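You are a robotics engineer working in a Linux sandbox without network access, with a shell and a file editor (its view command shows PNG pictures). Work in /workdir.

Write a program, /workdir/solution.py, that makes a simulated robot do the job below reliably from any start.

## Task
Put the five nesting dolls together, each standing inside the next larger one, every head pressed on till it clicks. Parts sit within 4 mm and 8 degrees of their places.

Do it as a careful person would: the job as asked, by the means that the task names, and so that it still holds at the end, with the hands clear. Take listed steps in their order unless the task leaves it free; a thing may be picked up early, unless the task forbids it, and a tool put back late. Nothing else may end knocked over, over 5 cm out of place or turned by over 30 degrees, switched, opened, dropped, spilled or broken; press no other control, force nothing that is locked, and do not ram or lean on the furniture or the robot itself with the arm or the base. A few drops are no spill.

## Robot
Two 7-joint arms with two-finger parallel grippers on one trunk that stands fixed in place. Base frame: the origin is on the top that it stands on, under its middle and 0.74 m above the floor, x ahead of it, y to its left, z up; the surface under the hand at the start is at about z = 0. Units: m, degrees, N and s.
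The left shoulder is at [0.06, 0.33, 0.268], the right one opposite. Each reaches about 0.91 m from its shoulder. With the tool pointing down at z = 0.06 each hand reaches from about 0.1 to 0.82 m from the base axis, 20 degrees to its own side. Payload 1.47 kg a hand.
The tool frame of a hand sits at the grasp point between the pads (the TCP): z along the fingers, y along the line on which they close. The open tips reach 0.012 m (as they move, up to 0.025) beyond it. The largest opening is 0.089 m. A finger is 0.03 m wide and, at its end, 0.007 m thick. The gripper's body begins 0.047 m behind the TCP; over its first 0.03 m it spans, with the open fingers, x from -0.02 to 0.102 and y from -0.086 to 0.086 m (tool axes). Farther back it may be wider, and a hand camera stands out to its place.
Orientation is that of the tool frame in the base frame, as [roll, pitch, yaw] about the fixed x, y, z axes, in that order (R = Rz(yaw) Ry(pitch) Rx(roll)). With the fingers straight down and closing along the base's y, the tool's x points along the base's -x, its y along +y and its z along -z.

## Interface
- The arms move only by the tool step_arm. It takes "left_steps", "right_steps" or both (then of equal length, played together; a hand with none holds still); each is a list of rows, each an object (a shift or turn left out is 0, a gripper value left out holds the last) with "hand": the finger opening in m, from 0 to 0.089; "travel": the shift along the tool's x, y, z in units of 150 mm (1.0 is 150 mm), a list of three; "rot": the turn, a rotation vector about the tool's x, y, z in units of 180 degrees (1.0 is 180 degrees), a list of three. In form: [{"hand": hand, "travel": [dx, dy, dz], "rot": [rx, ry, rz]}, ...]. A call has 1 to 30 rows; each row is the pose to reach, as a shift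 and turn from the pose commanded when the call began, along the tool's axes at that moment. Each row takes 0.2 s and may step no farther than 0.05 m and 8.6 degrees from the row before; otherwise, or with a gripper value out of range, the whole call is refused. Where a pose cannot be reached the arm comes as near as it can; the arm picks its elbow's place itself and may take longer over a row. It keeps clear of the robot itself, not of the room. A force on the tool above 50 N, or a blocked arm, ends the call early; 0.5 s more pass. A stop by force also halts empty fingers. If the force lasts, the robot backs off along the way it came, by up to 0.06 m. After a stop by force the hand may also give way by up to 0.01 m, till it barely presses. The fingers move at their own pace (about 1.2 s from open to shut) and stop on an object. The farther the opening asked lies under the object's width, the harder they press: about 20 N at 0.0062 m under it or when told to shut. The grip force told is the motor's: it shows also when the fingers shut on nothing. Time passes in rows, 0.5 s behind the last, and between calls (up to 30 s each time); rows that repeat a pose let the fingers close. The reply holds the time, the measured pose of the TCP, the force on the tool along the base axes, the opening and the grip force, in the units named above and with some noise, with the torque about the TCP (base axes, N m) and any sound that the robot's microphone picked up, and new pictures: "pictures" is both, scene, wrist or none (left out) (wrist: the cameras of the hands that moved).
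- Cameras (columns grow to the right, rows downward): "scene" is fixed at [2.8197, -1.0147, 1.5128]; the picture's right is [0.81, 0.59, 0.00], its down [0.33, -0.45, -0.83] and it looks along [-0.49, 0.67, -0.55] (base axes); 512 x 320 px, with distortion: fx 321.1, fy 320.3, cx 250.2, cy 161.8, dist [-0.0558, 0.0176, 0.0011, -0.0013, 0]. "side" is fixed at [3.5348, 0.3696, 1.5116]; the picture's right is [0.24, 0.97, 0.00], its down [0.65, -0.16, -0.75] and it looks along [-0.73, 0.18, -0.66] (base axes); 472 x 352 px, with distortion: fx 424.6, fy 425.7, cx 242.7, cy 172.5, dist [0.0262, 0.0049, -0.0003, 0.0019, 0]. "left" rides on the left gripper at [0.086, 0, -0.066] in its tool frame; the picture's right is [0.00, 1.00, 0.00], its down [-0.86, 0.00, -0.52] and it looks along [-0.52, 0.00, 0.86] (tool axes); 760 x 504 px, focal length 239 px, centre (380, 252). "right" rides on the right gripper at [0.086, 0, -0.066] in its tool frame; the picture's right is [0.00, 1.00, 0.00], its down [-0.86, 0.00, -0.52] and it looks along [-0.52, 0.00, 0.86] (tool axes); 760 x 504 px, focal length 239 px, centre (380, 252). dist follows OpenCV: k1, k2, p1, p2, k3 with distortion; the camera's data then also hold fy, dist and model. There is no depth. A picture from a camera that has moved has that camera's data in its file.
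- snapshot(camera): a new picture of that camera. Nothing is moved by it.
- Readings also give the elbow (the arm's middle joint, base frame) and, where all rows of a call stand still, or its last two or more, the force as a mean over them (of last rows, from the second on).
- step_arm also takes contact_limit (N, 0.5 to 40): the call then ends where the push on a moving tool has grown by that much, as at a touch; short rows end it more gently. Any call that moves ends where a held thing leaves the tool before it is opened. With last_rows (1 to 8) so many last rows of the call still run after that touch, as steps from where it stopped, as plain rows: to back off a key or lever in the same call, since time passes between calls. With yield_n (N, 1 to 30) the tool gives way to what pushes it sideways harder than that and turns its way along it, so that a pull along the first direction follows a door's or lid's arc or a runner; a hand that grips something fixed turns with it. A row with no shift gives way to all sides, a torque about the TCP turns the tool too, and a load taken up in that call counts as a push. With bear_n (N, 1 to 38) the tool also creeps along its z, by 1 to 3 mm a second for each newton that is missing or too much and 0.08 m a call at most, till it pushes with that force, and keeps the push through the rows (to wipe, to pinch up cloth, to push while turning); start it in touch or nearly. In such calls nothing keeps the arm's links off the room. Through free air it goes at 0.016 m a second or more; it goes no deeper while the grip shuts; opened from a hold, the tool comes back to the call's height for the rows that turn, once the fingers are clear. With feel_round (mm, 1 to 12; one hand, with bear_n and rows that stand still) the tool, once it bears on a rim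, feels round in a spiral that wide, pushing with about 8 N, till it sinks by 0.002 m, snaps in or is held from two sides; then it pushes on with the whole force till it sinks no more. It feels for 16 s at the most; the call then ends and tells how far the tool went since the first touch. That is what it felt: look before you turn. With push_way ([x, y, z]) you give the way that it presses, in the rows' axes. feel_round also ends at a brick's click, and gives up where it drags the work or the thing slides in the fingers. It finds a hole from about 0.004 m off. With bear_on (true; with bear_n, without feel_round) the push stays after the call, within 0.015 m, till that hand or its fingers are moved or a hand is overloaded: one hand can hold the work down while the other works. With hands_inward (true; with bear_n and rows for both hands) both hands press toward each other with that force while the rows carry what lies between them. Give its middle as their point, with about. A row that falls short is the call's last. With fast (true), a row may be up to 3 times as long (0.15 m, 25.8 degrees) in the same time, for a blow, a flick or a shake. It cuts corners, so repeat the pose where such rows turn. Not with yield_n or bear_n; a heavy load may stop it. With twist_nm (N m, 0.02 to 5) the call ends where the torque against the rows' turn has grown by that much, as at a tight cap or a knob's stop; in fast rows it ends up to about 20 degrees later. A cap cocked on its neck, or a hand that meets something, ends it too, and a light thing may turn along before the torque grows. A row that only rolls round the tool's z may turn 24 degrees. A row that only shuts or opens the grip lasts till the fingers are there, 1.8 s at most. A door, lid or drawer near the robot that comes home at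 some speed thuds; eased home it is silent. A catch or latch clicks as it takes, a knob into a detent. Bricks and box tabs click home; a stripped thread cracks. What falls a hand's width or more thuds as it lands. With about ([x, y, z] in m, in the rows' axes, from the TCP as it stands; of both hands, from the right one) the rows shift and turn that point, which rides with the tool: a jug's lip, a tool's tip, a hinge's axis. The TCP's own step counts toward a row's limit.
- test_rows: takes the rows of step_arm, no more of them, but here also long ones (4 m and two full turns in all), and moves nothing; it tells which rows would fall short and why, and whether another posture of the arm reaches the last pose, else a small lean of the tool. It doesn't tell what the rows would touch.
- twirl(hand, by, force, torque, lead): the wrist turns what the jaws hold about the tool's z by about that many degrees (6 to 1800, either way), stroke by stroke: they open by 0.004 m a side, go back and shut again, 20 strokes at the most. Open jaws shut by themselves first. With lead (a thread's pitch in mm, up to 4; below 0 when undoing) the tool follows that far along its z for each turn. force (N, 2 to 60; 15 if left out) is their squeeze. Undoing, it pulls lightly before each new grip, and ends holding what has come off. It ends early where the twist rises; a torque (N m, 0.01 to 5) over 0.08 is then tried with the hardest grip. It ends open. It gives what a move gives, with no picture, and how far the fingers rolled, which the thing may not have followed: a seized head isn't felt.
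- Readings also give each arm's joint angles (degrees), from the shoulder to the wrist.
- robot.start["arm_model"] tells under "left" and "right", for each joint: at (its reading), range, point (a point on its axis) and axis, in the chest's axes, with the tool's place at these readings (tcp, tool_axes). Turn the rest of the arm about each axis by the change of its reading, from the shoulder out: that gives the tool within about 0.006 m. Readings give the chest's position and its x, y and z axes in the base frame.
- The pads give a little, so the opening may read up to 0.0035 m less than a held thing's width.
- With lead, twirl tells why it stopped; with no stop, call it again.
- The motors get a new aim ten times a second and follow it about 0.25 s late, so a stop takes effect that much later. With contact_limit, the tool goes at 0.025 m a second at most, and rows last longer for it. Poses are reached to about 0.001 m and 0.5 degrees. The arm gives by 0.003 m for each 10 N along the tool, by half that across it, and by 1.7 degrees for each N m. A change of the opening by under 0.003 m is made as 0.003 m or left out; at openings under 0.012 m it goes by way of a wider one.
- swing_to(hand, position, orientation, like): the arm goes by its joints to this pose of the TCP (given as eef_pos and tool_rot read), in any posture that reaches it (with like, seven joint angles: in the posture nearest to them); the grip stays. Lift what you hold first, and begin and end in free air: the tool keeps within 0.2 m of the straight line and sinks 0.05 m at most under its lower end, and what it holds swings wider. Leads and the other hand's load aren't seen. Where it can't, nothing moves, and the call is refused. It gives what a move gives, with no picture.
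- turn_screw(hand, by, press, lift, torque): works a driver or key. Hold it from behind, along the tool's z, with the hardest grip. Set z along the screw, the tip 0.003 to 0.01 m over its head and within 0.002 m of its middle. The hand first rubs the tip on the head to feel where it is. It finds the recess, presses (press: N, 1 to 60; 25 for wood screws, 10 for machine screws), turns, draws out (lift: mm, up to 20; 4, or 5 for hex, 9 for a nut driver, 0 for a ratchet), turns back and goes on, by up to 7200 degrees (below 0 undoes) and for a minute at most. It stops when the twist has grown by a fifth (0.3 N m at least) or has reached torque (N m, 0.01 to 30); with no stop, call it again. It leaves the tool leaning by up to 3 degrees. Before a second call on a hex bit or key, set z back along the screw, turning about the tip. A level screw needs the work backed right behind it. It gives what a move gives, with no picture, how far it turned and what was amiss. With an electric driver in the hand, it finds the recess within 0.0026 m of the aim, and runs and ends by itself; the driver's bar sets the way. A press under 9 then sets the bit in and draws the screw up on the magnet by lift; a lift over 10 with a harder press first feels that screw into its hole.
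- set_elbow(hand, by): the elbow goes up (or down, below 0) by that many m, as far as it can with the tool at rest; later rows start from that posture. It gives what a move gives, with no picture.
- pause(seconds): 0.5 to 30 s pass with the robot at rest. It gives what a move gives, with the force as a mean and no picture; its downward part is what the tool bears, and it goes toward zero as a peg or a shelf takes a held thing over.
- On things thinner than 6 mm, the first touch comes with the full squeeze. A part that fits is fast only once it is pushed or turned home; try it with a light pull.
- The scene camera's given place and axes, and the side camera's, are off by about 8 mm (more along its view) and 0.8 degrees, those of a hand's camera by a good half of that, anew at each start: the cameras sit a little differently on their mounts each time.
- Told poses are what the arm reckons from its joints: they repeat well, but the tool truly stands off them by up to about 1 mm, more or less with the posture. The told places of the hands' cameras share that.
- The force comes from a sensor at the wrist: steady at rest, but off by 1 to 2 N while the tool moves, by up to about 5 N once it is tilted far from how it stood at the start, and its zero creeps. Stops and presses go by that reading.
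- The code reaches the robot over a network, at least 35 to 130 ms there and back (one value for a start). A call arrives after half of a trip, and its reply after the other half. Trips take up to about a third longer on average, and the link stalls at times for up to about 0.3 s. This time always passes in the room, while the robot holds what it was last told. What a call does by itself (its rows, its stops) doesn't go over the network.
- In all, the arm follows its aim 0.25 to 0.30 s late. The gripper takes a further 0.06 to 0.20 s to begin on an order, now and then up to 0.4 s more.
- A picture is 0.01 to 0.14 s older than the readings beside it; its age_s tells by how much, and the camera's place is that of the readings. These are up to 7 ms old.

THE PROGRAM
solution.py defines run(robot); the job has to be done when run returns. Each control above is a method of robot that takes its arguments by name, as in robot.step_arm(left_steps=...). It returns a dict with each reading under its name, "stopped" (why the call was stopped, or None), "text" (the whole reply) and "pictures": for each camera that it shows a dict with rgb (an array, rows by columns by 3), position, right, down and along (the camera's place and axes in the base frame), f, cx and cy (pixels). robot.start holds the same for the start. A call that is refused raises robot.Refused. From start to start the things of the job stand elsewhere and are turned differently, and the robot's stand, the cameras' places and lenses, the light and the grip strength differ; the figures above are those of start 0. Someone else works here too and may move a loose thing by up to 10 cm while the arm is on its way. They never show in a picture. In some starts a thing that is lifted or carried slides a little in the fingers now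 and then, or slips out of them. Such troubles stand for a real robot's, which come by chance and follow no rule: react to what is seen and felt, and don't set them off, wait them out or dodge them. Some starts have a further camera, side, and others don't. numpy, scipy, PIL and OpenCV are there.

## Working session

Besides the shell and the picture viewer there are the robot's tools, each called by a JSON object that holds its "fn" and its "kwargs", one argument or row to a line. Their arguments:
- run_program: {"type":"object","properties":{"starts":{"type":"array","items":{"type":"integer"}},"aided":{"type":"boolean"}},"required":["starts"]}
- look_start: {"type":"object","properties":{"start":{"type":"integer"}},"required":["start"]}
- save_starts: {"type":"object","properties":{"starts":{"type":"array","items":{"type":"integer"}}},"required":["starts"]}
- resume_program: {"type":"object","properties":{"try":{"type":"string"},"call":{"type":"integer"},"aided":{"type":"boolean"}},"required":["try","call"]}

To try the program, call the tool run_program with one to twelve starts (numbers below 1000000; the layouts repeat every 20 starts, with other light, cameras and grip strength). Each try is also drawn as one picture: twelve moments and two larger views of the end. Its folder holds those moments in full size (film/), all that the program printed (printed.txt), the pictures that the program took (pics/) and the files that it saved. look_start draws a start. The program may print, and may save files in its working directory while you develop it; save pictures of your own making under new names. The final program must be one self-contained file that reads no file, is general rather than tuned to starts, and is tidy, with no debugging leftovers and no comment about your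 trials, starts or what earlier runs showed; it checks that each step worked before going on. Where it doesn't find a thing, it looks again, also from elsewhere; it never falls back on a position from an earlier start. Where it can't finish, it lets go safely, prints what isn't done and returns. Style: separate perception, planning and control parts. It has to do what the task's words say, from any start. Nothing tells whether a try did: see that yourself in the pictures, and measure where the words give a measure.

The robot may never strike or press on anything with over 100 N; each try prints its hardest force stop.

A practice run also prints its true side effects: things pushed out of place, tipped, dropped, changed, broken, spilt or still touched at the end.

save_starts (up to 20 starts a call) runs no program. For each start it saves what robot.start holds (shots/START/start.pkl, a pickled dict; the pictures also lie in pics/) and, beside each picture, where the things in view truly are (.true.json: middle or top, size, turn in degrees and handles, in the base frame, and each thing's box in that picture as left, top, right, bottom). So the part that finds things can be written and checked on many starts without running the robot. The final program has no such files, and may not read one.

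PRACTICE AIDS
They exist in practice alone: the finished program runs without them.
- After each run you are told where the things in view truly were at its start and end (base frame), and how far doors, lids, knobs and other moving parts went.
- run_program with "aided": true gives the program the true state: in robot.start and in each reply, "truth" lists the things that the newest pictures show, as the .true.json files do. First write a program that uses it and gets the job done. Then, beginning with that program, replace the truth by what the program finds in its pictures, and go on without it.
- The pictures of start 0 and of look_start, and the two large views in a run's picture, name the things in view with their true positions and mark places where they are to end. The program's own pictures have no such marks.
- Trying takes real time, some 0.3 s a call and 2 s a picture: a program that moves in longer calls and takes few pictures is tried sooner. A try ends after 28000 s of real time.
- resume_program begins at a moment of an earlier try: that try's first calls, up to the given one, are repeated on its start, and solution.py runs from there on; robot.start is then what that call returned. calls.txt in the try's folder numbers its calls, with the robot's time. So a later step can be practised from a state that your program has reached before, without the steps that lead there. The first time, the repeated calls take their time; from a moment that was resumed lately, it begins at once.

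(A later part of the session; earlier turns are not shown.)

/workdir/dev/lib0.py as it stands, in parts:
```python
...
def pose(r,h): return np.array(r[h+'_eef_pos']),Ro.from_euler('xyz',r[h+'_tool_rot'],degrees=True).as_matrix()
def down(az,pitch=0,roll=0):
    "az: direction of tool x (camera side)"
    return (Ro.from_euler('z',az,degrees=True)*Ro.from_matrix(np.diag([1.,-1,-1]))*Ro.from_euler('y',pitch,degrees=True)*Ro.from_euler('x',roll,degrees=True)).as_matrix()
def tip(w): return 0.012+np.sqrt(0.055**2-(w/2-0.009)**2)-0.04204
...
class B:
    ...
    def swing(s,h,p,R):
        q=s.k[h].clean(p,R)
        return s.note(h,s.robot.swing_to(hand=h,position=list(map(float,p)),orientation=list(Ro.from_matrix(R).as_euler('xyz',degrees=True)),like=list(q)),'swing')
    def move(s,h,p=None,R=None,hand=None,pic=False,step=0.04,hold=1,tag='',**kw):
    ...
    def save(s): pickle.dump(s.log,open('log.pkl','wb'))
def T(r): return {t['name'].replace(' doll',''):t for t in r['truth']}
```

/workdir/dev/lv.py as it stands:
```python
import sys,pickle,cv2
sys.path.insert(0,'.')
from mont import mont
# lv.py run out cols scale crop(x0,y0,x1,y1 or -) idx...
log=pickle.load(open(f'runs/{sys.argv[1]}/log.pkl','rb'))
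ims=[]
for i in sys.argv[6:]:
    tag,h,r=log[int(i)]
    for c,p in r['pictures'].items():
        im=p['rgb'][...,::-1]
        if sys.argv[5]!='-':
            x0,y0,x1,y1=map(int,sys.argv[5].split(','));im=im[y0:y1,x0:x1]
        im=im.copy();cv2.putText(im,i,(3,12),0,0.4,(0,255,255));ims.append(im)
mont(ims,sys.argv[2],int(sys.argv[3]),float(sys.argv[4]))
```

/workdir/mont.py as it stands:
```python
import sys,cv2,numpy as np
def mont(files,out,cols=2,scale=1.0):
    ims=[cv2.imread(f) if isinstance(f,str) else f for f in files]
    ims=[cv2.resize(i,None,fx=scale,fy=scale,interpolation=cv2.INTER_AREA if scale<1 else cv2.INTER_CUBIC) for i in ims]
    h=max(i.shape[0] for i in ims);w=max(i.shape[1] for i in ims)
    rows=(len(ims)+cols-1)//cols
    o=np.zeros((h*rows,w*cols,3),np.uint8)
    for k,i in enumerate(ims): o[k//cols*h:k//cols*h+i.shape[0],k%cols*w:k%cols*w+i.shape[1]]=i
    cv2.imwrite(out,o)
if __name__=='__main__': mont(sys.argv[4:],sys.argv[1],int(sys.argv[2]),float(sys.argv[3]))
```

View /workdir/v/a.png

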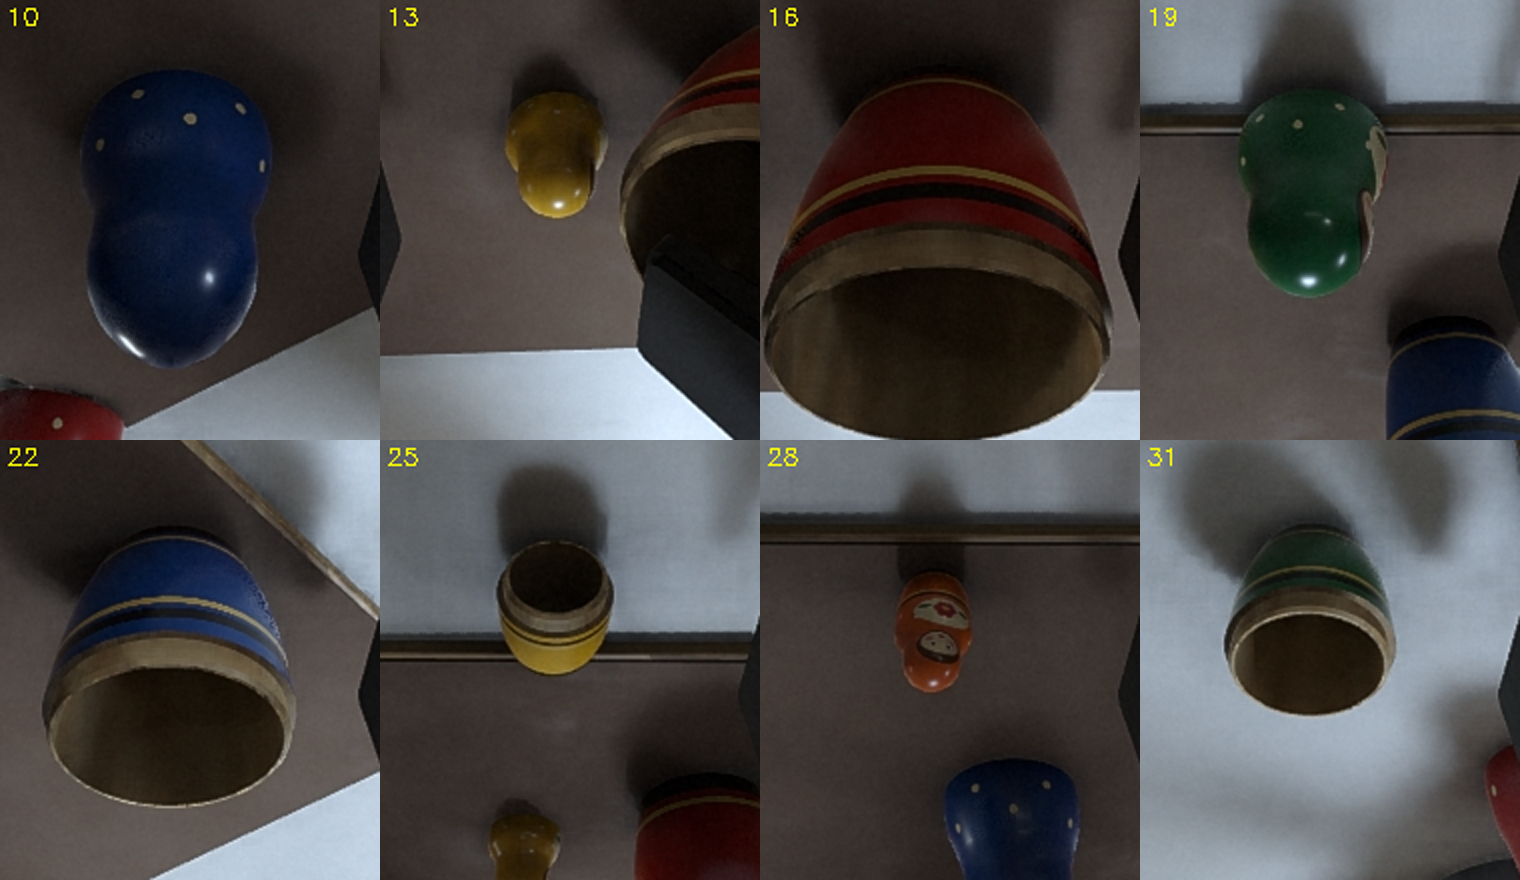

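View /workdir/v/b.png

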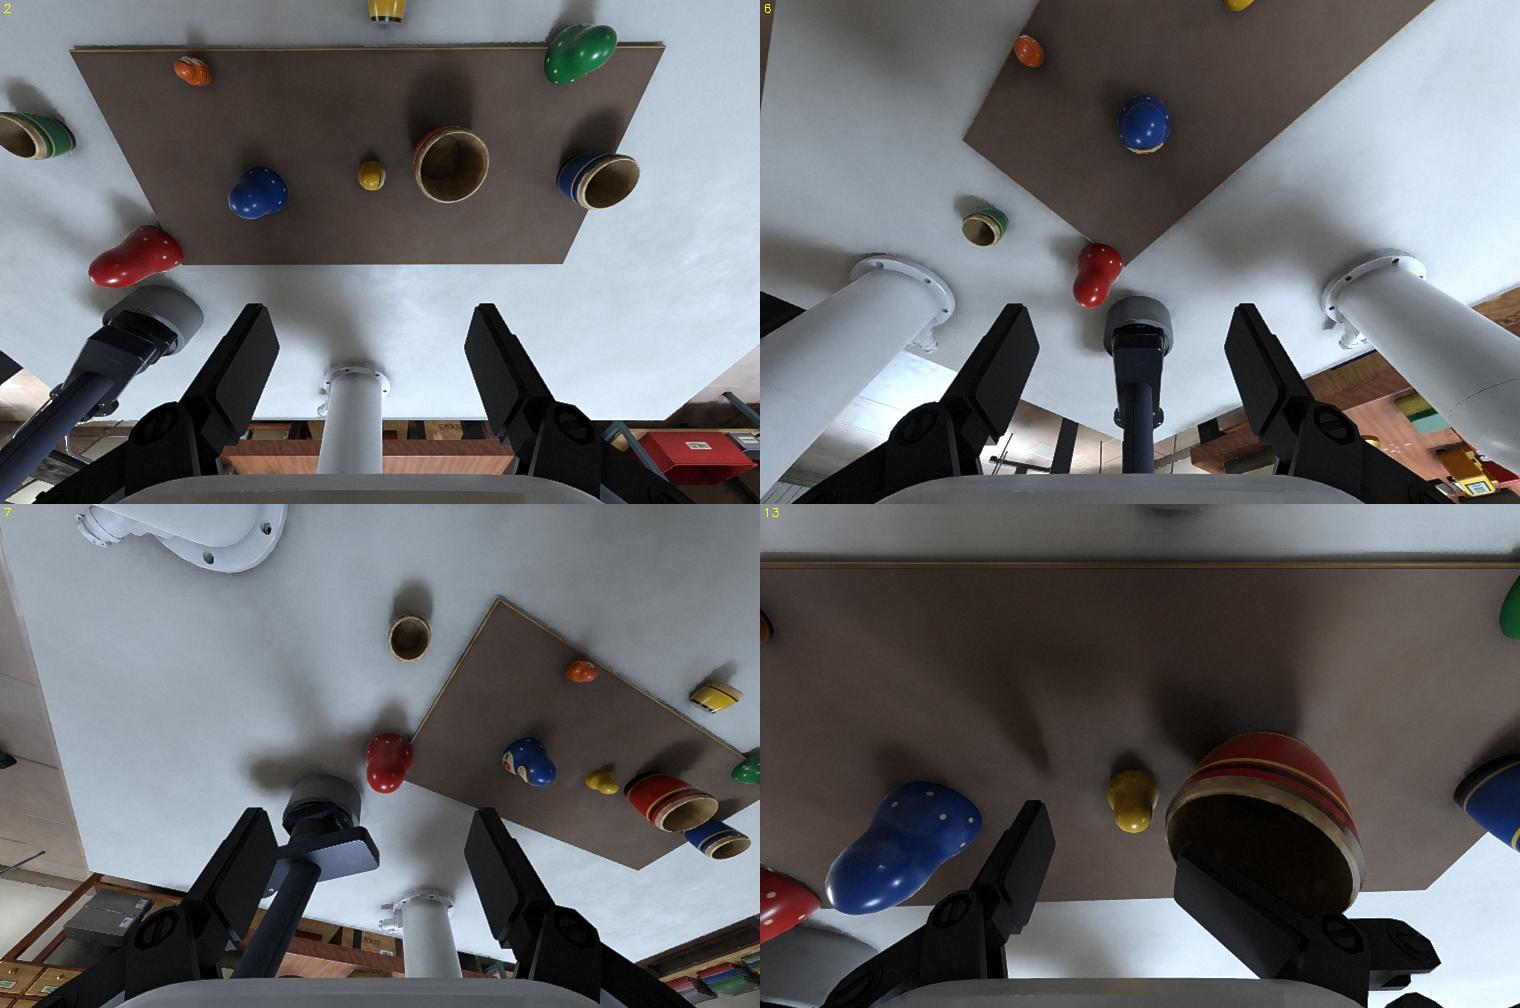

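```bash
cd /workdir; cat >> dev/lib0.py <<'E'
def bestaz(t,n,w,center):
    c=np.array(t[n]['centre'][:2]);best=None
    for az in range(center-90,center+91,10):
        R=down(az);m=0.02
        for k,o in t.items():
            if k==n or 'board' in k or np.linalg.norm(np.array(o['centre'][:2])-c)<0.01: continue
            d=R[:2,:2].T@(np.array(o['centre'][:2])-c)
            m=min(m,np.hypot(max(0,abs(d[0])-0.016),max(0,abs(d[1])-w/2-0.03))-o['size'][0]/2)
        sc=m-abs(az-center)*1e-5
        if best is None or sc>best[0]:best=(sc,az)
    return best[1]
E
cat dev/lib0.py - > solution.py <<'E'
def run(robot):
    b=B(robot); t=T(robot.start)
    try:
        S=np.array([0.42,0.05,0.25])
        # left tool z horizontal toward -y, x up
        RL=np.array([[0,0,1.],[-1,0,0],[0,-1,0]]).T
        print(np.linalg.det(RL))
        b.swing('left',[0.42,0.3,0.3],down(-10))
        pL=S-RL@np.array([0.086,0,0.025])
        b.swing('left',pL+[0,0.2,0.05],RL)
        b.swing('right',[0.35,-0.15,0.25],down(45))
        h='right'
        for n in t:
            if 'board' in n: continue
            c=np.array(t[n]['centre']); D=t[n]['size'][0];H=t[n]['size'][2]
            w=(D if 'skirt' in n else 0.7*D)
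            az=bestaz(t,n,w+0.016,10)
            ztip=c[2]+(0.0*H if 'head' in n else -0.0*H)
            b.move(h,[c[0],c[1],0.13],down(az),pic=True,tag=n,hand=w+0.016)
            b.move(h,[c[0],c[1],ztip+tip(w)],down(az),pic=True,tag=n,step=0.02)
            b.move(h,hand=0,pic=True,hold=2,tag='shut')
            g=pose(b.r,h)
            b.move(h,[c[0],c[1],0.16],down(az),pic=True,step=0.02)
            b.move(h,S+[0,0,0.024],down(-90))
            b.move('left',pL,RL,pic=True,tag='side '+n)
            b.move(h,S+[0,0,0.084],down(-90))
            b.move('left',pL,RL,pic=True,tag='under '+n)
            b.move('left',pL+[0,0.2,0.05],RL)
            b.move(h,[c[0],c[1],0.16],down(az))
            b.move(h,*g,step=0.02)
            b.move(h,hand=w+0.016,hold=2)
            b.move(h,[c[0],c[1],0.13],down(az))
    finally: b.save()
E
```

```text
(no output)
```

{"fn": "run_program", "kwargs": {
  "starts": [2],
  "aided": true
}}

```text
start 2: the program ran to its end; ended at 250 s after 120 calls; force stops 0; side effects: none; picture: runs/004_start2/film.png
truly, at the start (base frame, m): red doll skirt middle [0.365, -0.115, 0.036], turned 8.0 degrees; blue doll skirt middle [0.431, -0.228, 0.029], turned -135.0 degrees; green doll skirt middle [0.134, -0.014, 0.024], turned 111.0 degrees; yellow doll skirt middle [0.265, 0.003, 0.02], turned 35.0 degrees; orange baby doll middle [0.274, -0.085, 0.022], turned 129.0 degrees; yellow doll head middle [0.416, -0.063, 0.021], turned 64.0 degrees; green doll head middle [0.557, -0.219, 0.027], turned -147.0 degrees; blue doll head middle [0.228, -0.048, 0.034], turned 65.0 degrees; red doll head middle [0.277, 0.11, 0.04], turned 61.0 degrees; brown work board middle [0.322, -0.117, 0.004], turned 135.0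 degrees
truly, at the end (base frame, m): red doll skirt middle [0.365, -0.115, 0.036], turned 9.0 degrees; blue doll skirt middle [0.43, -0.228, 0.029], turned -128.0 degrees; green doll skirt middle [0.135, -0.014, 0.024], turned 112.0 degrees; yellow doll skirt middle [0.403, 0.09, 0.013], turned -57.0 degrees; orange baby doll middle [0.275, -0.085, 0.022], turned 128.0 degrees; yellow doll head middle [0.425, -0.142, 0.018], turned 101.0 degrees; green doll head middle [0.557, -0.219, 0.027], turned -148.0 degrees; blue doll head middle [0.228, -0.048, 0.034], turned 62.0 degrees; red doll head middle [0.278, 0.11, 0.04], turned 59.0 degrees; brown work board middle [0.322, -0.117, 0.004], turned 135.0 degrees

100  212.6 [0.4194, 0.0515, 0.3347] [180.0, -0.2, -90.1] [11, 11, 39, 88, -7, 83, 142] F [0.9, 0.4, -0.3] w 0.0346 27.1  
101 under blue head 213.7 [0.421, 0.0748, 0.1644] [147.6, -90.0, -57.2] [46, 25, -46, 141, 100, 105, -158] F [-0.4, 1.0, 2.2] w 0.0889 0.1  
102  215.7 [0.4195, 0.2752, 0.214] [147.2, -89.7, -57.3] [23, 29, -58, 130, 72, 125, -159] F [-0.4, 0.8, 2.3] w 0.0889 0.0  
103  219.2 [0.228, -0.0477, 0.1593] [-179.8, -0.2, 9.8] [27, -26, 31, 150, 16, 53, 36] F [1.0, 0.2, -0.4] w 0.0346 28.2  
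104  221.2 [0.2285, -0.0474, 0.0588] [-180.0, -0.1, 10.2] [23, -8, 37, 157, 10, 30, 41] F [1.6, 0.4, 2.7] w 0.0346 28.0  
105  222.9 [0.2285, -0.0474, 0.0582] [-180.0, -0.1, 10.2] [23, -8, 37, 157, 10, 29, 41] F [1.1, -0.1, -0.2] w 0.0511 0.0  
106  224.2 [0.2279, -0.0485, 0.1304] [-179.9, -0.1, 10.2] [26, -22, 33, 153, 16, 47, 36] F [1.0, 0.1, -0.2] w 0.0511 0.0  
107 red head 226.0 [0.2778, 0.1097, 0.1281] [179.8, 0.2, 9.7] [25, 14, 40, 120, -12, 49, 62] F [0.8, 0.0, -0.2] w 0.0583 0.0  
108 red head 227.7 [0.2766, 0.11, 0.0644] [-179.9, -0.1, 9.9] [28, 22, 35, 122, -19, 40, 68] F [1.0, 0.1, 0.0] w 0.0583 0.0  
109 shut 229.6 [0.2772, 0.1106, 0.065] [-179.9, -0.2, 9.9] [28, 22, 35, 122, -19, 40, 68] F [1.2, -0.1, 0.4] w 0.0418 26.9  
110  231.4 [0.277, 0.1097, 0.1597] [-180.0, 0.1, 9.9] [24, 10, 40, 118, -8, 53, 60] F [0.9, 0.2, -0.7] w 0.0418 26.4  
111  234.9 [0.4216, 0.0505, 0.2735] [179.8, 0.2, -89.6] [23, 10, 25, 98, -4, 72, 139] F [0.8, -0.1, -0.2] w 0.0418 26.5  
112 side red head 237.0 [0.4204, 0.0748, 0.1648] [81.0, -89.9, 8.8] [45, 25, -45, 141, 99, 105, -158] F [-0.5, 1.1, 2.5] w 0.0889 0.1  
113  238.2 [0.4201, 0.0507, 0.334] [-179.9, -0.2, -90.0] [23, 10, 25, 88, -4, 82, 139] F [1.0, 0.0, -0.4] w 0.0418 26.4  
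114 under red head 239.3 [0.4201, 0.0748, 0.1639] [88.1, -90.0, 1.8] [45, 25, -45, 141, 99, 105, -158] F [-0.3, 1.0, 2.2] w 0.0889 0.1  
115  241.4 [0.4195, 0.2757, 0.2139] [82.9, -90.0, 7.1] [23, 30, -58, 130, 72, 126, -159] F [-0.3, 0.9, 2.3] w 0.0889 0.0  
116  244.8 [0.2761, 0.1103, 0.1605] [-179.7, -0.1, 9.7] [23, 10, 42, 118, -9, 53, 60] F [1.2, -0.2, -0.2] w 0.0418 26.1  
117  246.7 [0.2773, 0.1105, 0.0654] [-179.8, 0.0, 10.1] [27, 22, 36, 122, -20, 40, 67] F [1.4, 0.9, 0.7] w 0.0418 25.7  
118  248.4 [0.2772, 0.1102, 0.0651] [179.8, -0.3, 10.1] [28, 22, 36, 122, -20, 41, 68] F [1.0, 0.1, -0.3] w 0.0576 0.0  
119  249.6 [0.277, 0.1101, 0.1301] [180.0, 0.1, 10.1] [24, 14, 40, 120, -12, 49, 62] F [1.2, -0.1, -0.3] w 0.0576 0.0
```

```bash
cd /workdir; awk '/shut/ || ($1>=42 && $1<=52) || ($1>=68 && $1<=78)' runs/004_start2/printed.txt | cut -c1-330; python3 dev/lv.py 004_start2 v/a.png 5 1.3 270,0,500,260 8 21 34 47 60 73 86 99 112 114
```

```text
5 shut 16.9 [0.3648, -0.1148, 0.057] [-179.9, -0.1, 9.9] [25, 0, 9, 148, 0, 30, 25] F [0.1, 0.1, -0.2] w 0.0598 27.7  
18 shut 42.7 [0.4313, -0.2276, 0.0515] [-179.9, -0.1, 10.1] [15, 3, 0, 146, 0, 29, 5] F [0.4, -0.1, 0.1] w 0.0493 27.0  
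31 shut 70.0 [0.1337, -0.0136, 0.0483] [-179.9, 0.1, 10.1] [39, -7, 38, 158, 9, 27, 59] F [0.4, 0.1, 0.2] w 0.0385 28.4  
42 yellow skirt 92.5 [0.2655, 0.0031, 0.1297] [-179.6, -0.1, 39.8] [34, -7, 23, 141, 4, 44, 14] F [0.3, 0.0, -0.2] w 0.0454 0.0  
43 yellow skirt 94.4 [0.2644, 0.0028, 0.0447] [179.8, 0.0, 40.3] [33, 6, 23, 145, -5, 29, 22] F [0.6, -0.2, 0.1] w 0.0454 0.0  
44 shut 96.2 [0.2644, 0.0027, 0.0449] [179.8, 0.0, 40.3] [33, 6, 24, 145, -5, 29, 22] F [0.5, -0.3, 0.8] w 0.0284 27.5  
45  98.3 [0.2648, 0.0034, 0.16] [179.8, 0.2, 39.8] [33, -10, 24, 139, 5, 50, 14] F [0.5, -0.1, -0.1] w 0.0284 28.0  
46  102.6 [0.4204, 0.05, 0.2745] [-179.9, 0.3, -89.7] [26, 9, 22, 98, -3, 72, 138] F [0.2, -0.3, -0.1] w 0.0284 27.7  
47 side yellow skirt 104.6 [0.4202, 0.0746, 0.1642] [-3.9, -89.9, 93.7] [45, 26, -45, 141, 99, 106, -158] F [-0.1, 1.1, 2.2] w 0.0889 0.1  
48  105.9 [0.4195, 0.0495, 0.3342] [180.0, 0.2, -90.2] [26, 9, 22, 88, -3, 82, 139] F [0.3, -0.4, 0.0] w 0.0284 27.7  
49 under yellow skirt 107.0 [0.4204, 0.075, 0.1634] [-100.8, -89.8, -169.1] [46, 25, -45, 141, 99, 105, -158] F [-0.4, 1.1, 2.3] w 0.0889 0.1  
50  109.0 [0.4195, 0.2753, 0.2139] [68.0, -90.0, 22.0] [23, 29, -58, 130, 72, 125, -159] F [-0.5, 1.2, 2.3] w 0.0889 0.1  
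51  111.7 [0.3227, 0.0201, 0.2236] [179.7, -0.1, -7.8] [27, -6, 24, 123, 2, 62, 58] F [0.2, -0.4, -0.3] w 0.0 14.9 stopped in row 11 (right hand): the held thing left the tool; the commanded pose is now the measured one ['heard: thud', 'stopped in row 11 (right hand): the held thing left the tool; the commanded pose is now the m
52  114.6 [0.2638, 0.0027, 0.0452] [179.7, -0.2, 40.1] [31, 6, 26, 145, -6, 28, 23] F [0.8, 0.0, -0.2] w 0.0 22.6  
57 shut 124.8 [0.2735, -0.0848, 0.0462] [179.9, 0.2, -39.9] [16, -6, 34, 158, 7, 27, 83] F [0.3, -0.1, 0.0] w 0.018 28.4  
68 yellow head 145.6 [0.416, -0.0627, 0.13] [179.9, 0.0, 30.0] [14, 3, 22, 130, -2, 46, 8] F [0.6, 0.0, -0.2] w 0.036 0.0  
69 yellow head 147.5 [0.4166, -0.0631, 0.0454] [179.9, 0.1, 29.9] [16, 14, 20, 133, -9, 33, 13] F [0.4, -0.1, -0.4] w 0.036 0.1  
70 shut 149.4 [0.4166, -0.0631, 0.0456] [179.9, 0.1, 29.9] [16, 14, 20, 133, -9, 33, 13] F [0.4, -0.3, 0.2] w 0.0202 28.0  
71  151.5 [0.4154, -0.0633, 0.1605] [179.9, -0.1, 30.3] [14, 0, 22, 128, 0, 51, 6] F [0.7, 0.0, -0.3] w 0.0202 28.4  
72  155.6 [0.4202, 0.0499, 0.2745] [-179.8, 0.2, -90.1] [25, 9, 23, 98, -3, 72, 139] F [0.6, 0.0, -0.2] w 0.0202 27.3  
73 side yellow head 157.6 [0.4206, 0.0746, 0.1643] [71.6, -89.9, 18.3] [45, 25, -45, 141, 99, 105, -158] F [-0.5, 0.7, 2.4] w 0.0889 0.0  
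74  158.9 [0.4203, 0.0503, 0.3338] [179.7, -0.2, -90.0] [25, 10, 23, 88, -4, 83, 139] F [0.4, 0.2, 0.0] w 0.0202 28.4  
75 under yellow head 159.9 [0.4205, 0.0747, 0.1642] [71.8, -90.0, 18.2] [45, 25, -45, 141, 99, 105, -158] F [-0.5, 1.0, 2.4] w 0.0889 0.0  
76  162.0 [0.419, 0.2759, 0.2137] [51.6, -90.0, 38.7] [23, 29, -58, 130, 72, 125, -160] F [-0.7, 0.8, 2.6] w 0.0889 0.1  
77  164.8 [0.418, -0.0293, 0.2109] [180.0, 0.0, -5.8] [17, 0, 22, 119, 0, 60, 46] F [0.7, 0.1, 0.1] w 0.0 21.5 stopped in row 12 (right hand): the held thing left the tool; the commanded pose is now the measured one ['heard: thud', 'stopped in row 12 (right hand): the held thing left the tool; the commanded pose is now the measu
78  167.5 [0.4163, -0.0629, 0.0452] [179.8, -0.1, 29.9] [16, 14, 20, 133, -9, 32, 14] F [0.7, 0.1, -0.3] w 0.0 23.5  
83 shut 176.4 [0.5568, -0.2187, 0.0521] [179.6, -0.1, 10.0] [3, 22, 9, 119, -6, 38, 7] F [0.7, 0.0, -0.2] w 0.0274 27.2  
96 shut 203.6 [0.2278, -0.0477, 0.0584] [-179.8, 0.1, 10.1] [24, -8, 36, 157, 10, 29, 41] F [1.1, 0.0, 0.0] w 0.0349 27.9  
109 shut 229.6 [0.2772, 0.1106, 0.065] [-179.9, -0.2, 9.9] [28, 22, 35, 122, -19, 40, 68] F [1.2, -0.1, 0.4] w 0.0418 26.9  
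```

View /workdir/v/a.png

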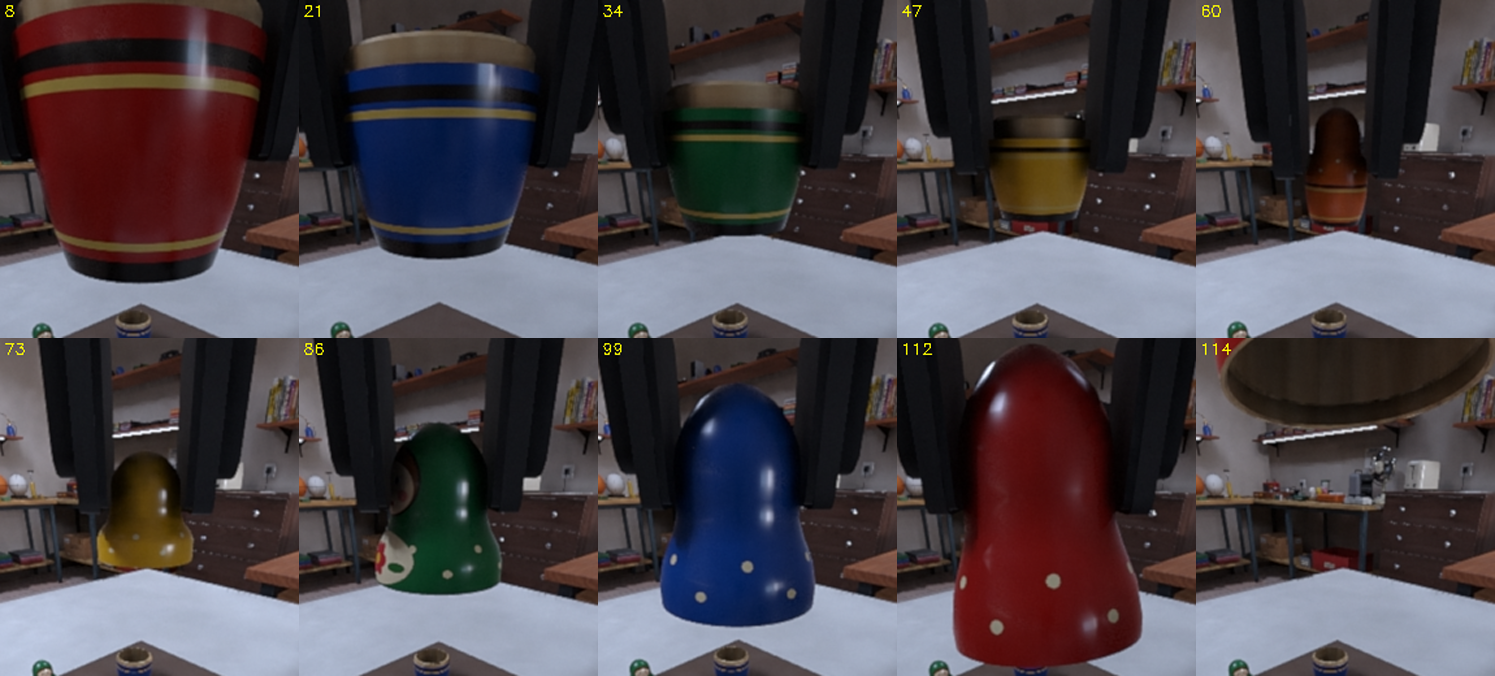

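```bash
cd /workdir; cat > dev/rect.py <<'E'
import sys,pickle,cv2,numpy as np
sys.path.insert(0,'.')
from mont import mont
log=pickle.load(open('runs/004_start2/log.pkl','rb'))
ims=[]
for i in (21,47,99,60):
    r=log[i][2];p=r['pictures']['left'];S=np.array(r['right_eef_pos'])
    W=28 if i in(21,99) else 16
    u,v=np.meshgrid(np.arange(-W,W,1/9.),np.arange(12,-56,-1/9.))
    X=S+np.stack([u,0*u,v],-1)/1000+np.array([-0.0015,0,0])-p['position']
    z=X@p['along'];im=cv2.remap(p['rgb'][...,::-1],(p['cx']+p['f']*(X@p['right'])/z).astype('f'),(p['cy']+p['f']*(X@p['down'])/z).astype('f'),cv2.INTER_CUBIC)
    im=(255*(im/255.)**0.6).astype('uint8')
    for k in range(0,68,5): cv2.line(im,(0,k*9),(8,k*9),(0,255,255)); cv2.putText(im,str(k),(10,k*9+4),0,0.35,(0,255,255))
    ims.append(im)
cv2.imwrite('v/a.png',np.hstack(ims))
E
python3 dev/rect.py
```

```text
(no output)
```

View /workdir/v/a.png

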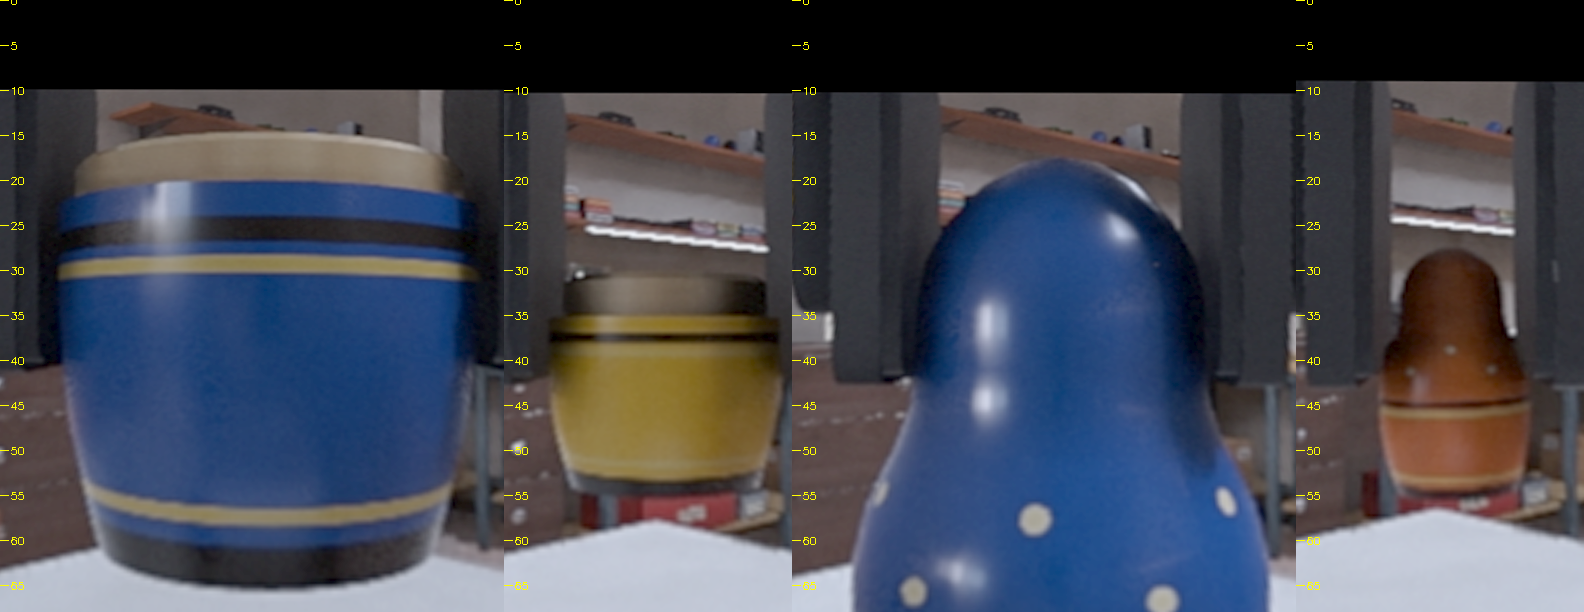

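```bash
cd /workdir; sed -i "s/        print(len(s.log)-1,tag,\(.*\))$/        print(len(s.log)-1,tag,\1,file=LOG,flush=True)/" dev/lib0.py; echo "LOG=open('log.txt','w')" >> dev/lib0.py
cat dev/lib0.py - > solution.py <<'E'
DIM={'orange':(.0091,.030),'yellow':(.0143,.048),'green':(.0195,.069),'blue':(.02475,.0935),'red':(.030,.123)}
def run(robot):
    b=B(robot); t=T(robot.start)
    h='right'
    def tr(*ns):
        tt=T(b.r)
        for n in ns:
            if n in tt: print('     ',n,tt[n]['centre'],tt[n]['tilt'],tt[n]['foot_top_z'],file=LOG)
        t.update(tt)
    def pick(n,z,w):
        c=t[n]['centre'];az=bestaz(t,n,w+0.016,10)
        b.move(h,[c[0],c[1],0.15],down(az),pic=True,tag=n,hand=w+0.016)
        b.move(h,[c[0],c[1],z+tip(w)],down(az),pic=True,step=0.02)
        b.move(h,hand=0,pic=True,hold=2,tag='shut')
        b.move(h,[c[0],c[1],z+tip(w)+0.085],down(az),pic=True,step=0.02)
        return pose(b.r,h)[0][2]
    try:
        b.swing('left',[0.15,0.65,0.3],down(75))
        b.swing('right',[0.35,-0.15,0.25],down(45))
        names=list(DIM)
        for a,c in zip(names,names[1:]):
            R,H=DIM[a];R2,H2=DIM[c]
            n='orange baby' if a=='orange' else a+' head'
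            w=1.38*R; top=t[n]['foot_top_z'][1]
            z=pick(n,top-0.28*H,w)
            s=t[c+' skirt'];x,y=s['centre'][:2];z0=s['foot_top_z'][0];az=bestaz(t,c+' skirt',w+0.016,10)
            b.move(h,[x,y,z],down(az),pic=True,tag='over')
            b.move(h,[x,y,z0+0.42*H2+0.01+0.72*H+tip(w)],down(az),pic=True);tr(n,c+' skirt')
            b.move(h,[x,y,z0+0.72*H+tip(w)-0.002],down(az),pic=True,step=0.003,contact_limit=4,tag='in %.4f'%(z0+0.72*H+tip(w)));tr(n,c+' skirt')
            b.move(h,hand=w+0.016,hold=2)
            b.move(h,[x,y,0.15],down(az),pic=True);tr(n,c+' skirt')
            n=c+' head';w=1.38*R2;top=t[n]['centre'][2]+0.29*H2
            z=pick(n,top-0.28*H2,w)
            x,y=t[c+' skirt']['centre'][:2];az=bestaz(t,c+' skirt',w+0.016,10)
            b.move(h,pose(b.r,h)[0]+[0,0,0.025])
            b.move(h,[x,y,z+0.025],down(az),pic=True,tag='over')
            zs=z0+0.72*H2+tip(w)
            b.move(h,[x,y,zs+0.01],down(az),pic=True,step=0.01);tr(n,c+' skirt')
            b.move(h,[x,y,zs-0.002],down(az),pic=True,step=0.001,contact_limit=3,tag='touch %.4f'%zs);tr(n,c+' skirt')
            for f in (6,10,15,20,26):
                r=b.move(h,hold=8,bear_n=f,tag='bear %d'%f)
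                if 'click' in r['text']:break
            b.move(h,hand=w+0.016,hold=2,pic=True)
            b.move(h,[x,y,0.17],down(az),pic=True);tr(n,c+' skirt')
    finally: b.save()
E
```

```text
(no output)
```

{"fn": "run_program", "kwargs": {
  "starts": [22],
  "aided": true
}}

```text
start 22: the program ran to its end; ended at 207 s after 98 calls; force stops 0; side effects: none; picture: runs/005_start22/film.png
truly, at the start (base frame, m): red doll skirt middle [0.365, -0.115, 0.036], turned 8.0 degrees; blue doll skirt middle [0.431, -0.228, 0.029], turned -135.0 degrees; yellow doll skirt middle [0.265, 0.003, 0.02], turned 35.0 degrees; orange baby doll middle [0.274, -0.085, 0.022], turned 129.0 degrees; yellow doll head middle [0.416, -0.063, 0.021], turned 64.0 degrees; green doll head middle [0.557, -0.219, 0.027], turned -147.0 degrees; blue doll head middle [0.228, -0.048, 0.034], turned 65.0 degrees; red doll head middle [0.277, 0.11, 0.04], turned 61.0 degrees; brown work board middle [0.322, -0.117, 0.004], turned 135.0 degrees
truly, at the end (base frame, m): red doll skirt middle [0.369, -0.111, 0.036], turned 8.0 degrees; blue doll skirt middle [0.368, -0.111, 0.033], turned -135.0 degrees; yellow doll skirt middle [0.268, 0.01, 0.02], turned 38.0 degrees; orange baby doll middle [0.269, 0.01, 0.026], turned -148.0 degrees; yellow doll head middle [0.268, 0.01, 0.041], turned 81.0 degrees; green doll head middle [0.368, -0.11, 0.064], turned -155.0 degrees; blue doll head middle [0.368, -0.111, 0.078], turned 55.0 degrees; red doll head middle [0.369, -0.111, 0.095], turned 55.0 degrees; brown work board middle [0.322, -0.116, 0.004], turned 135.0 degrees
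```

```bash
cd /workdir; grep -E "^  |touch|bear| in |stopped|heard" runs/005*/log.txt | sed -E 's/\[-?1[78][0-9]\.[0-9], [^]]*\] \[[^]]*\] //' | cut -c1-260
```

```text
      orange baby [0.265, 0.003, 0.052] 1 [0.038, 0.067]
      yellow skirt [0.265, 0.003, 0.02] 0 [0.007, 0.032]
8 in 0.0535 22.7 [0.2657, 0.0028, 0.0573] F [-0.6, -0.7, 1.2] w 0.0129 28.6 stopped in row 11 (right hand): the force on the tool changed by as much as was asked; the commanded pose now lies on the row's line, as far along as the tool got ["stopped in row 11 (
      orange baby [0.266, 0.003, 0.026] 1 [0.011, 0.041]
      yellow skirt [0.265, 0.004, 0.019] 1 [0.007, 0.032]
      orange baby [0.266, 0.003, 0.026] 0 [0.011, 0.041]
      yellow skirt [0.265, 0.004, 0.02] 0 [0.007, 0.032]
      yellow head [0.265, 0.004, 0.051] 0 [0.037, 0.065]
      yellow skirt [0.265, 0.004, 0.02] 0 [0.007, 0.032]
18 touch 0.0665 42.4 [0.2651, 0.004, 0.0678] F [0.0, 0.1, 1.1] w 0.0197 28.2 stopped in row 13 (right hand): the force on the tool changed by as much as was asked; the commanded pose now lies on the row's line, as far along as the tool got ["stopped in row 13 
      yellow head [0.265, 0.004, 0.042] 1 [0.028, 0.056]
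      yellow skirt [0.265, 0.004, 0.019] 1 [0.007, 0.032]
19 bear 6 44.8 [0.2657, 0.0049, 0.0667] F [-0.1, 0.6, 4.5] w 0.0197 28.3  ['heard: snap']
20 bear 10 47.3 [0.2668, 0.0056, 0.0663] F [-0.2, 0.1, 10.1] w 0.0197 28.3  
21 bear 15 49.8 [0.267, 0.0068, 0.0659] F [0.1, -0.3, 13.8] w 0.0197 27.8  
22 bear 20 52.2 [0.2683, 0.0081, 0.0631] F [-0.7, -0.8, 19.6] w 0.0201 27.7  
23 bear 26 54.7 [0.269, 0.0095, 0.0622] F [-0.7, -0.9, 26.4] w 0.0201 28.4  
      yellow head [0.269, 0.01, 0.041] 0 [0.027, 0.055]
      yellow skirt [0.269, 0.01, 0.02] 0 [0.007, 0.032]
29  65.3 [0.269, 0.0099, 0.1477] F [0.2, 0.2, 0.0] w 0.0 21.5 stopped in row 5 (right hand): the held thing left the tool; the commanded pose is now the measured one ['stopped in row 5 (right hand): the held thing left the tool; the commanded pose is now the m
      yellow head [0.268, 0.01, 0.041] 0 [0.027, 0.055]
      green skirt [0.134, -0.014, 0.024] 0 [0.007, 0.041]
32 in 0.0665 72.0 [0.1343, -0.0141, 0.064] F [0.1, 0.0, 0.0] w 0.0 20.9  
      yellow head [0.268, 0.01, 0.041] 0 [0.027, 0.055]
      green skirt [0.134, -0.014, 0.024] 0 [0.007, 0.041]
      yellow head [0.268, 0.01, 0.041] 0 [0.027, 0.055]
      green skirt [0.134, -0.014, 0.024] 0 [0.007, 0.041]
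      green head [0.135, -0.013, 0.065] 0 [0.045, 0.085]
      green skirt [0.134, -0.014, 0.024] 0 [0.007, 0.041]
42 touch 0.0815 93.2 [0.1341, -0.0137, 0.0861] F [-0.2, 0.1, -0.2] w 0.0269 28.2 stopped in row 8 (right hand): the force on the tool changed by as much as was asked; the commanded pose now lies on the row's line, as far along as the tool got ["stopped in row 
      green head [0.134, -0.013, 0.06] 1 [0.04, 0.08]
      green skirt [0.134, -0.014, 0.024] 0 [0.007, 0.041]
43 bear 6 95.6 [0.1341, -0.0125, 0.0819] F [0.7, -0.6, 5.6] w 0.0269 28.0  ['heard: snap']
44 bear 10 98.1 [0.1344, -0.0117, 0.0815] F [-0.1, -0.8, 10.1] w 0.0269 28.0  
45 bear 15 100.5 [0.1347, -0.0104, 0.0802] F [0.1, -1.0, 13.6] w 0.0269 27.9  
46 bear 20 103.0 [0.1355, -0.01, 0.0775] F [-0.9, -1.1, 19.6] w 0.0272 28.0  
47 bear 26 105.5 [0.136, -0.0075, 0.0768] F [-0.9, -3.0, 28.0] w 0.0272 28.0  
      green head [0.136, -0.007, 0.056] 0 [0.036, 0.076]
      green skirt [0.136, -0.007, 0.024] 0 [0.007, 0.041]
      green head [0.431, -0.227, 0.106] 0 [0.086, 0.126]
      blue skirt [0.431, -0.228, 0.029] 0 [0.007, 0.052]
56 in 0.0815 124.2 [0.4315, -0.2275, 0.0856] F [0.1, 0.2, 1.6] w 0.0265 27.9 stopped in row 18 (right hand): the force on the tool changed by as much as was asked; the commanded pose now lies on the row's line, as far along as the tool got ["stopped in row 18 
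      green head [0.431, -0.227, 0.06] 1 [0.04, 0.08]
      blue skirt [0.431, -0.228, 0.029] 0 [0.007, 0.052]
      green head [0.43, -0.227, 0.06] 0 [0.04, 0.08]
      blue skirt [0.431, -0.228, 0.029] 0 [0.007, 0.052]
      blue head [0.43, -0.227, 0.083] 0 [0.056, 0.11]
      blue skirt [0.431, -0.228, 0.029] 0 [0.007, 0.052]
66 touch 0.0987 142.8 [0.4309, -0.2276, 0.103] F [-0.1, 0.0, 0.4] w 0.0337 27.6 stopped in row 8 (right hand): the force on the tool changed by as much as was asked; the commanded pose now lies on the row's line, as far along as the tool got ["stopped in row 8
      blue head [0.431, -0.227, 0.078] 0 [0.051, 0.105]
      blue skirt [0.431, -0.228, 0.029] 0 [0.007, 0.052]
67 bear 6 145.3 [0.4313, -0.2275, 0.1004] F [0.1, 0.5, 0.6] w 0.0337 28.3  
68 bear 10 147.8 [0.4324, -0.2268, 0.0985] F [-1.4, -0.7, 10.5] w 0.0337 27.6  ['heard: snap']
69 bear 15 150.2 [0.4335, -0.2265, 0.0984] F [-1.5, -0.1, 14.9] w 0.0337 27.7  
70 bear 20 152.7 [0.4351, -0.2263, 0.094] F [-2.2, -0.9, 20.1] w 0.0343 28.0  
71 bear 26 155.2 [0.4365, -0.2257, 0.0935] F [-3.0, -0.5, 27.2] w 0.0343 27.9  
      blue head [0.436, -0.226, 0.074] 0 [0.047, 0.101]
      blue skirt [0.436, -0.226, 0.029] 0 [0.007, 0.052]
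      blue head [0.364, -0.114, 0.134] 0 [0.107, 0.162]
      red skirt [0.365, -0.114, 0.036] 0 [0.007, 0.064]
80 in 0.0987 173.0 [0.3654, -0.1142, 0.1034] F [0.1, 0.4, 1.1] w 0.0337 27.5 stopped in row 22 (right hand): the force on the tool changed by as much as was asked; the commanded pose now lies on the row's line, as far along as the tool got ["stopped in row 22 
      blue head [0.365, -0.114, 0.078] 1 [0.05, 0.105]
      red skirt [0.365, -0.114, 0.036] 0 [0.007, 0.064]
      blue head [0.365, -0.115, 0.078] 0 [0.051, 0.105]
      red skirt [0.365, -0.114, 0.036] 0 [0.007, 0.064]
      red head [0.365, -0.114, 0.104] 7 [0.064, 0.143]
      red skirt [0.365, -0.114, 0.036] 0 [0.007, 0.064]
90 touch 0.1193 190.6 [0.3655, -0.1137, 0.1277] F [0.0, 0.0, 0.9] w 0.0408 25.4 stopped in row 5 (right hand): the force on the tool changed by as much as was asked; the commanded pose now lies on the row's line, as far along as the tool got ["stopped in row 5
      red head [0.365, -0.113, 0.102] 7 [0.063, 0.142]
      red skirt [0.365, -0.114, 0.036] 0 [0.007, 0.065]
91 bear 6 193.1 [0.3658, -0.1132, 0.1261] F [-1.1, 0.7, 5.3] w 0.0408 25.5  
92 bear 10 195.6 [0.3649, -0.114, 0.1198] F [-0.2, -0.1, 1.3] w 0.0408 25.5  ['heard: snap']
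93 bear 15 198.0 [0.3676, -0.1128, 0.1175] F [-1.3, -1.7, 15.1] w 0.0408 26.6  
94 bear 20 200.5 [0.3691, -0.1115, 0.1139] F [-2.4, -1.4, 20.7] w 0.0415 27.5  
95 bear 26 202.9 [0.37, -0.111, 0.1128] F [-2.5, -1.4, 25.1] w 0.0415 27.9  
      red head [0.369, -0.111, 0.095] 0 [0.059, 0.131]
      red skirt [0.369, -0.111, 0.036] 0 [0.007, 0.064]
```

```bash
cd /workdir; cat dev/lib0.py - > solution.py <<'E'
def run(robot):
    b=B(robot); t=T(robot.start)
    bd=t['brown work board']; c=np.array(bd['centre']); 
    h,o,az,sg=('right','left',45,1) if bd['yaw']>90 else ('left','right',-45,-1)
    u=down(az)[:,1]
    try:
        b.swing(o,[0.15,0.65*sg,0.3],down(75*sg))
        b.swing(h,c+[0,0,0.25],down(az))
        for k in (0,-1,1): b.move(h,c+u*0.14*k+[0,0,0.25 if k==0 else 0.2],down(az),pic=True,tag='survey')
        m=c+down(az)[:,0]*0.03+[0,0,0.135]
        for d,p,r in ((-110,0,0),(0,0,0),(110,0,0),(0,25,0),(0,-25,0),(0,0,25),(0,0,-25)): b.move(h,m+[0,0,0.02*(p!=0)],down(az+d,p,r),pic=True,tag='cal')
        if t['yellow skirt']['tilt']==82:
            b.move(h,[0.42,-0.1,0.25],down(-90))
            RL=np.array([[0,0,1.],[-1,0,0],[0,-1,0]]).T@Ro.from_euler('y',31,degrees=True).as_matrix()
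            b.swing('left',[0.42,0.35,0.3],down(-10))
            b.swing('left',np.array([0.42,0.15,0.31])-RL@np.array([0.086,0,-0.066]),RL)
            for w in (0.089,0.05,0.02):
                b.move(h,hand=w,hold=3);b.move('left',pic=True,tag='grip')
            b.move(h,R=down(0));b.move('left',pic=True,tag='grip')
            b.move(h,[0.3,-0.35,0.3],down(0))
            b.swing('left',[0.3,0.2,0.3],down(0))
            b.move('left',[0.05,0.14,0.3],down(20),pic=True,tag='pole')
    finally: b.save()
E
```

```text
(no output)
```

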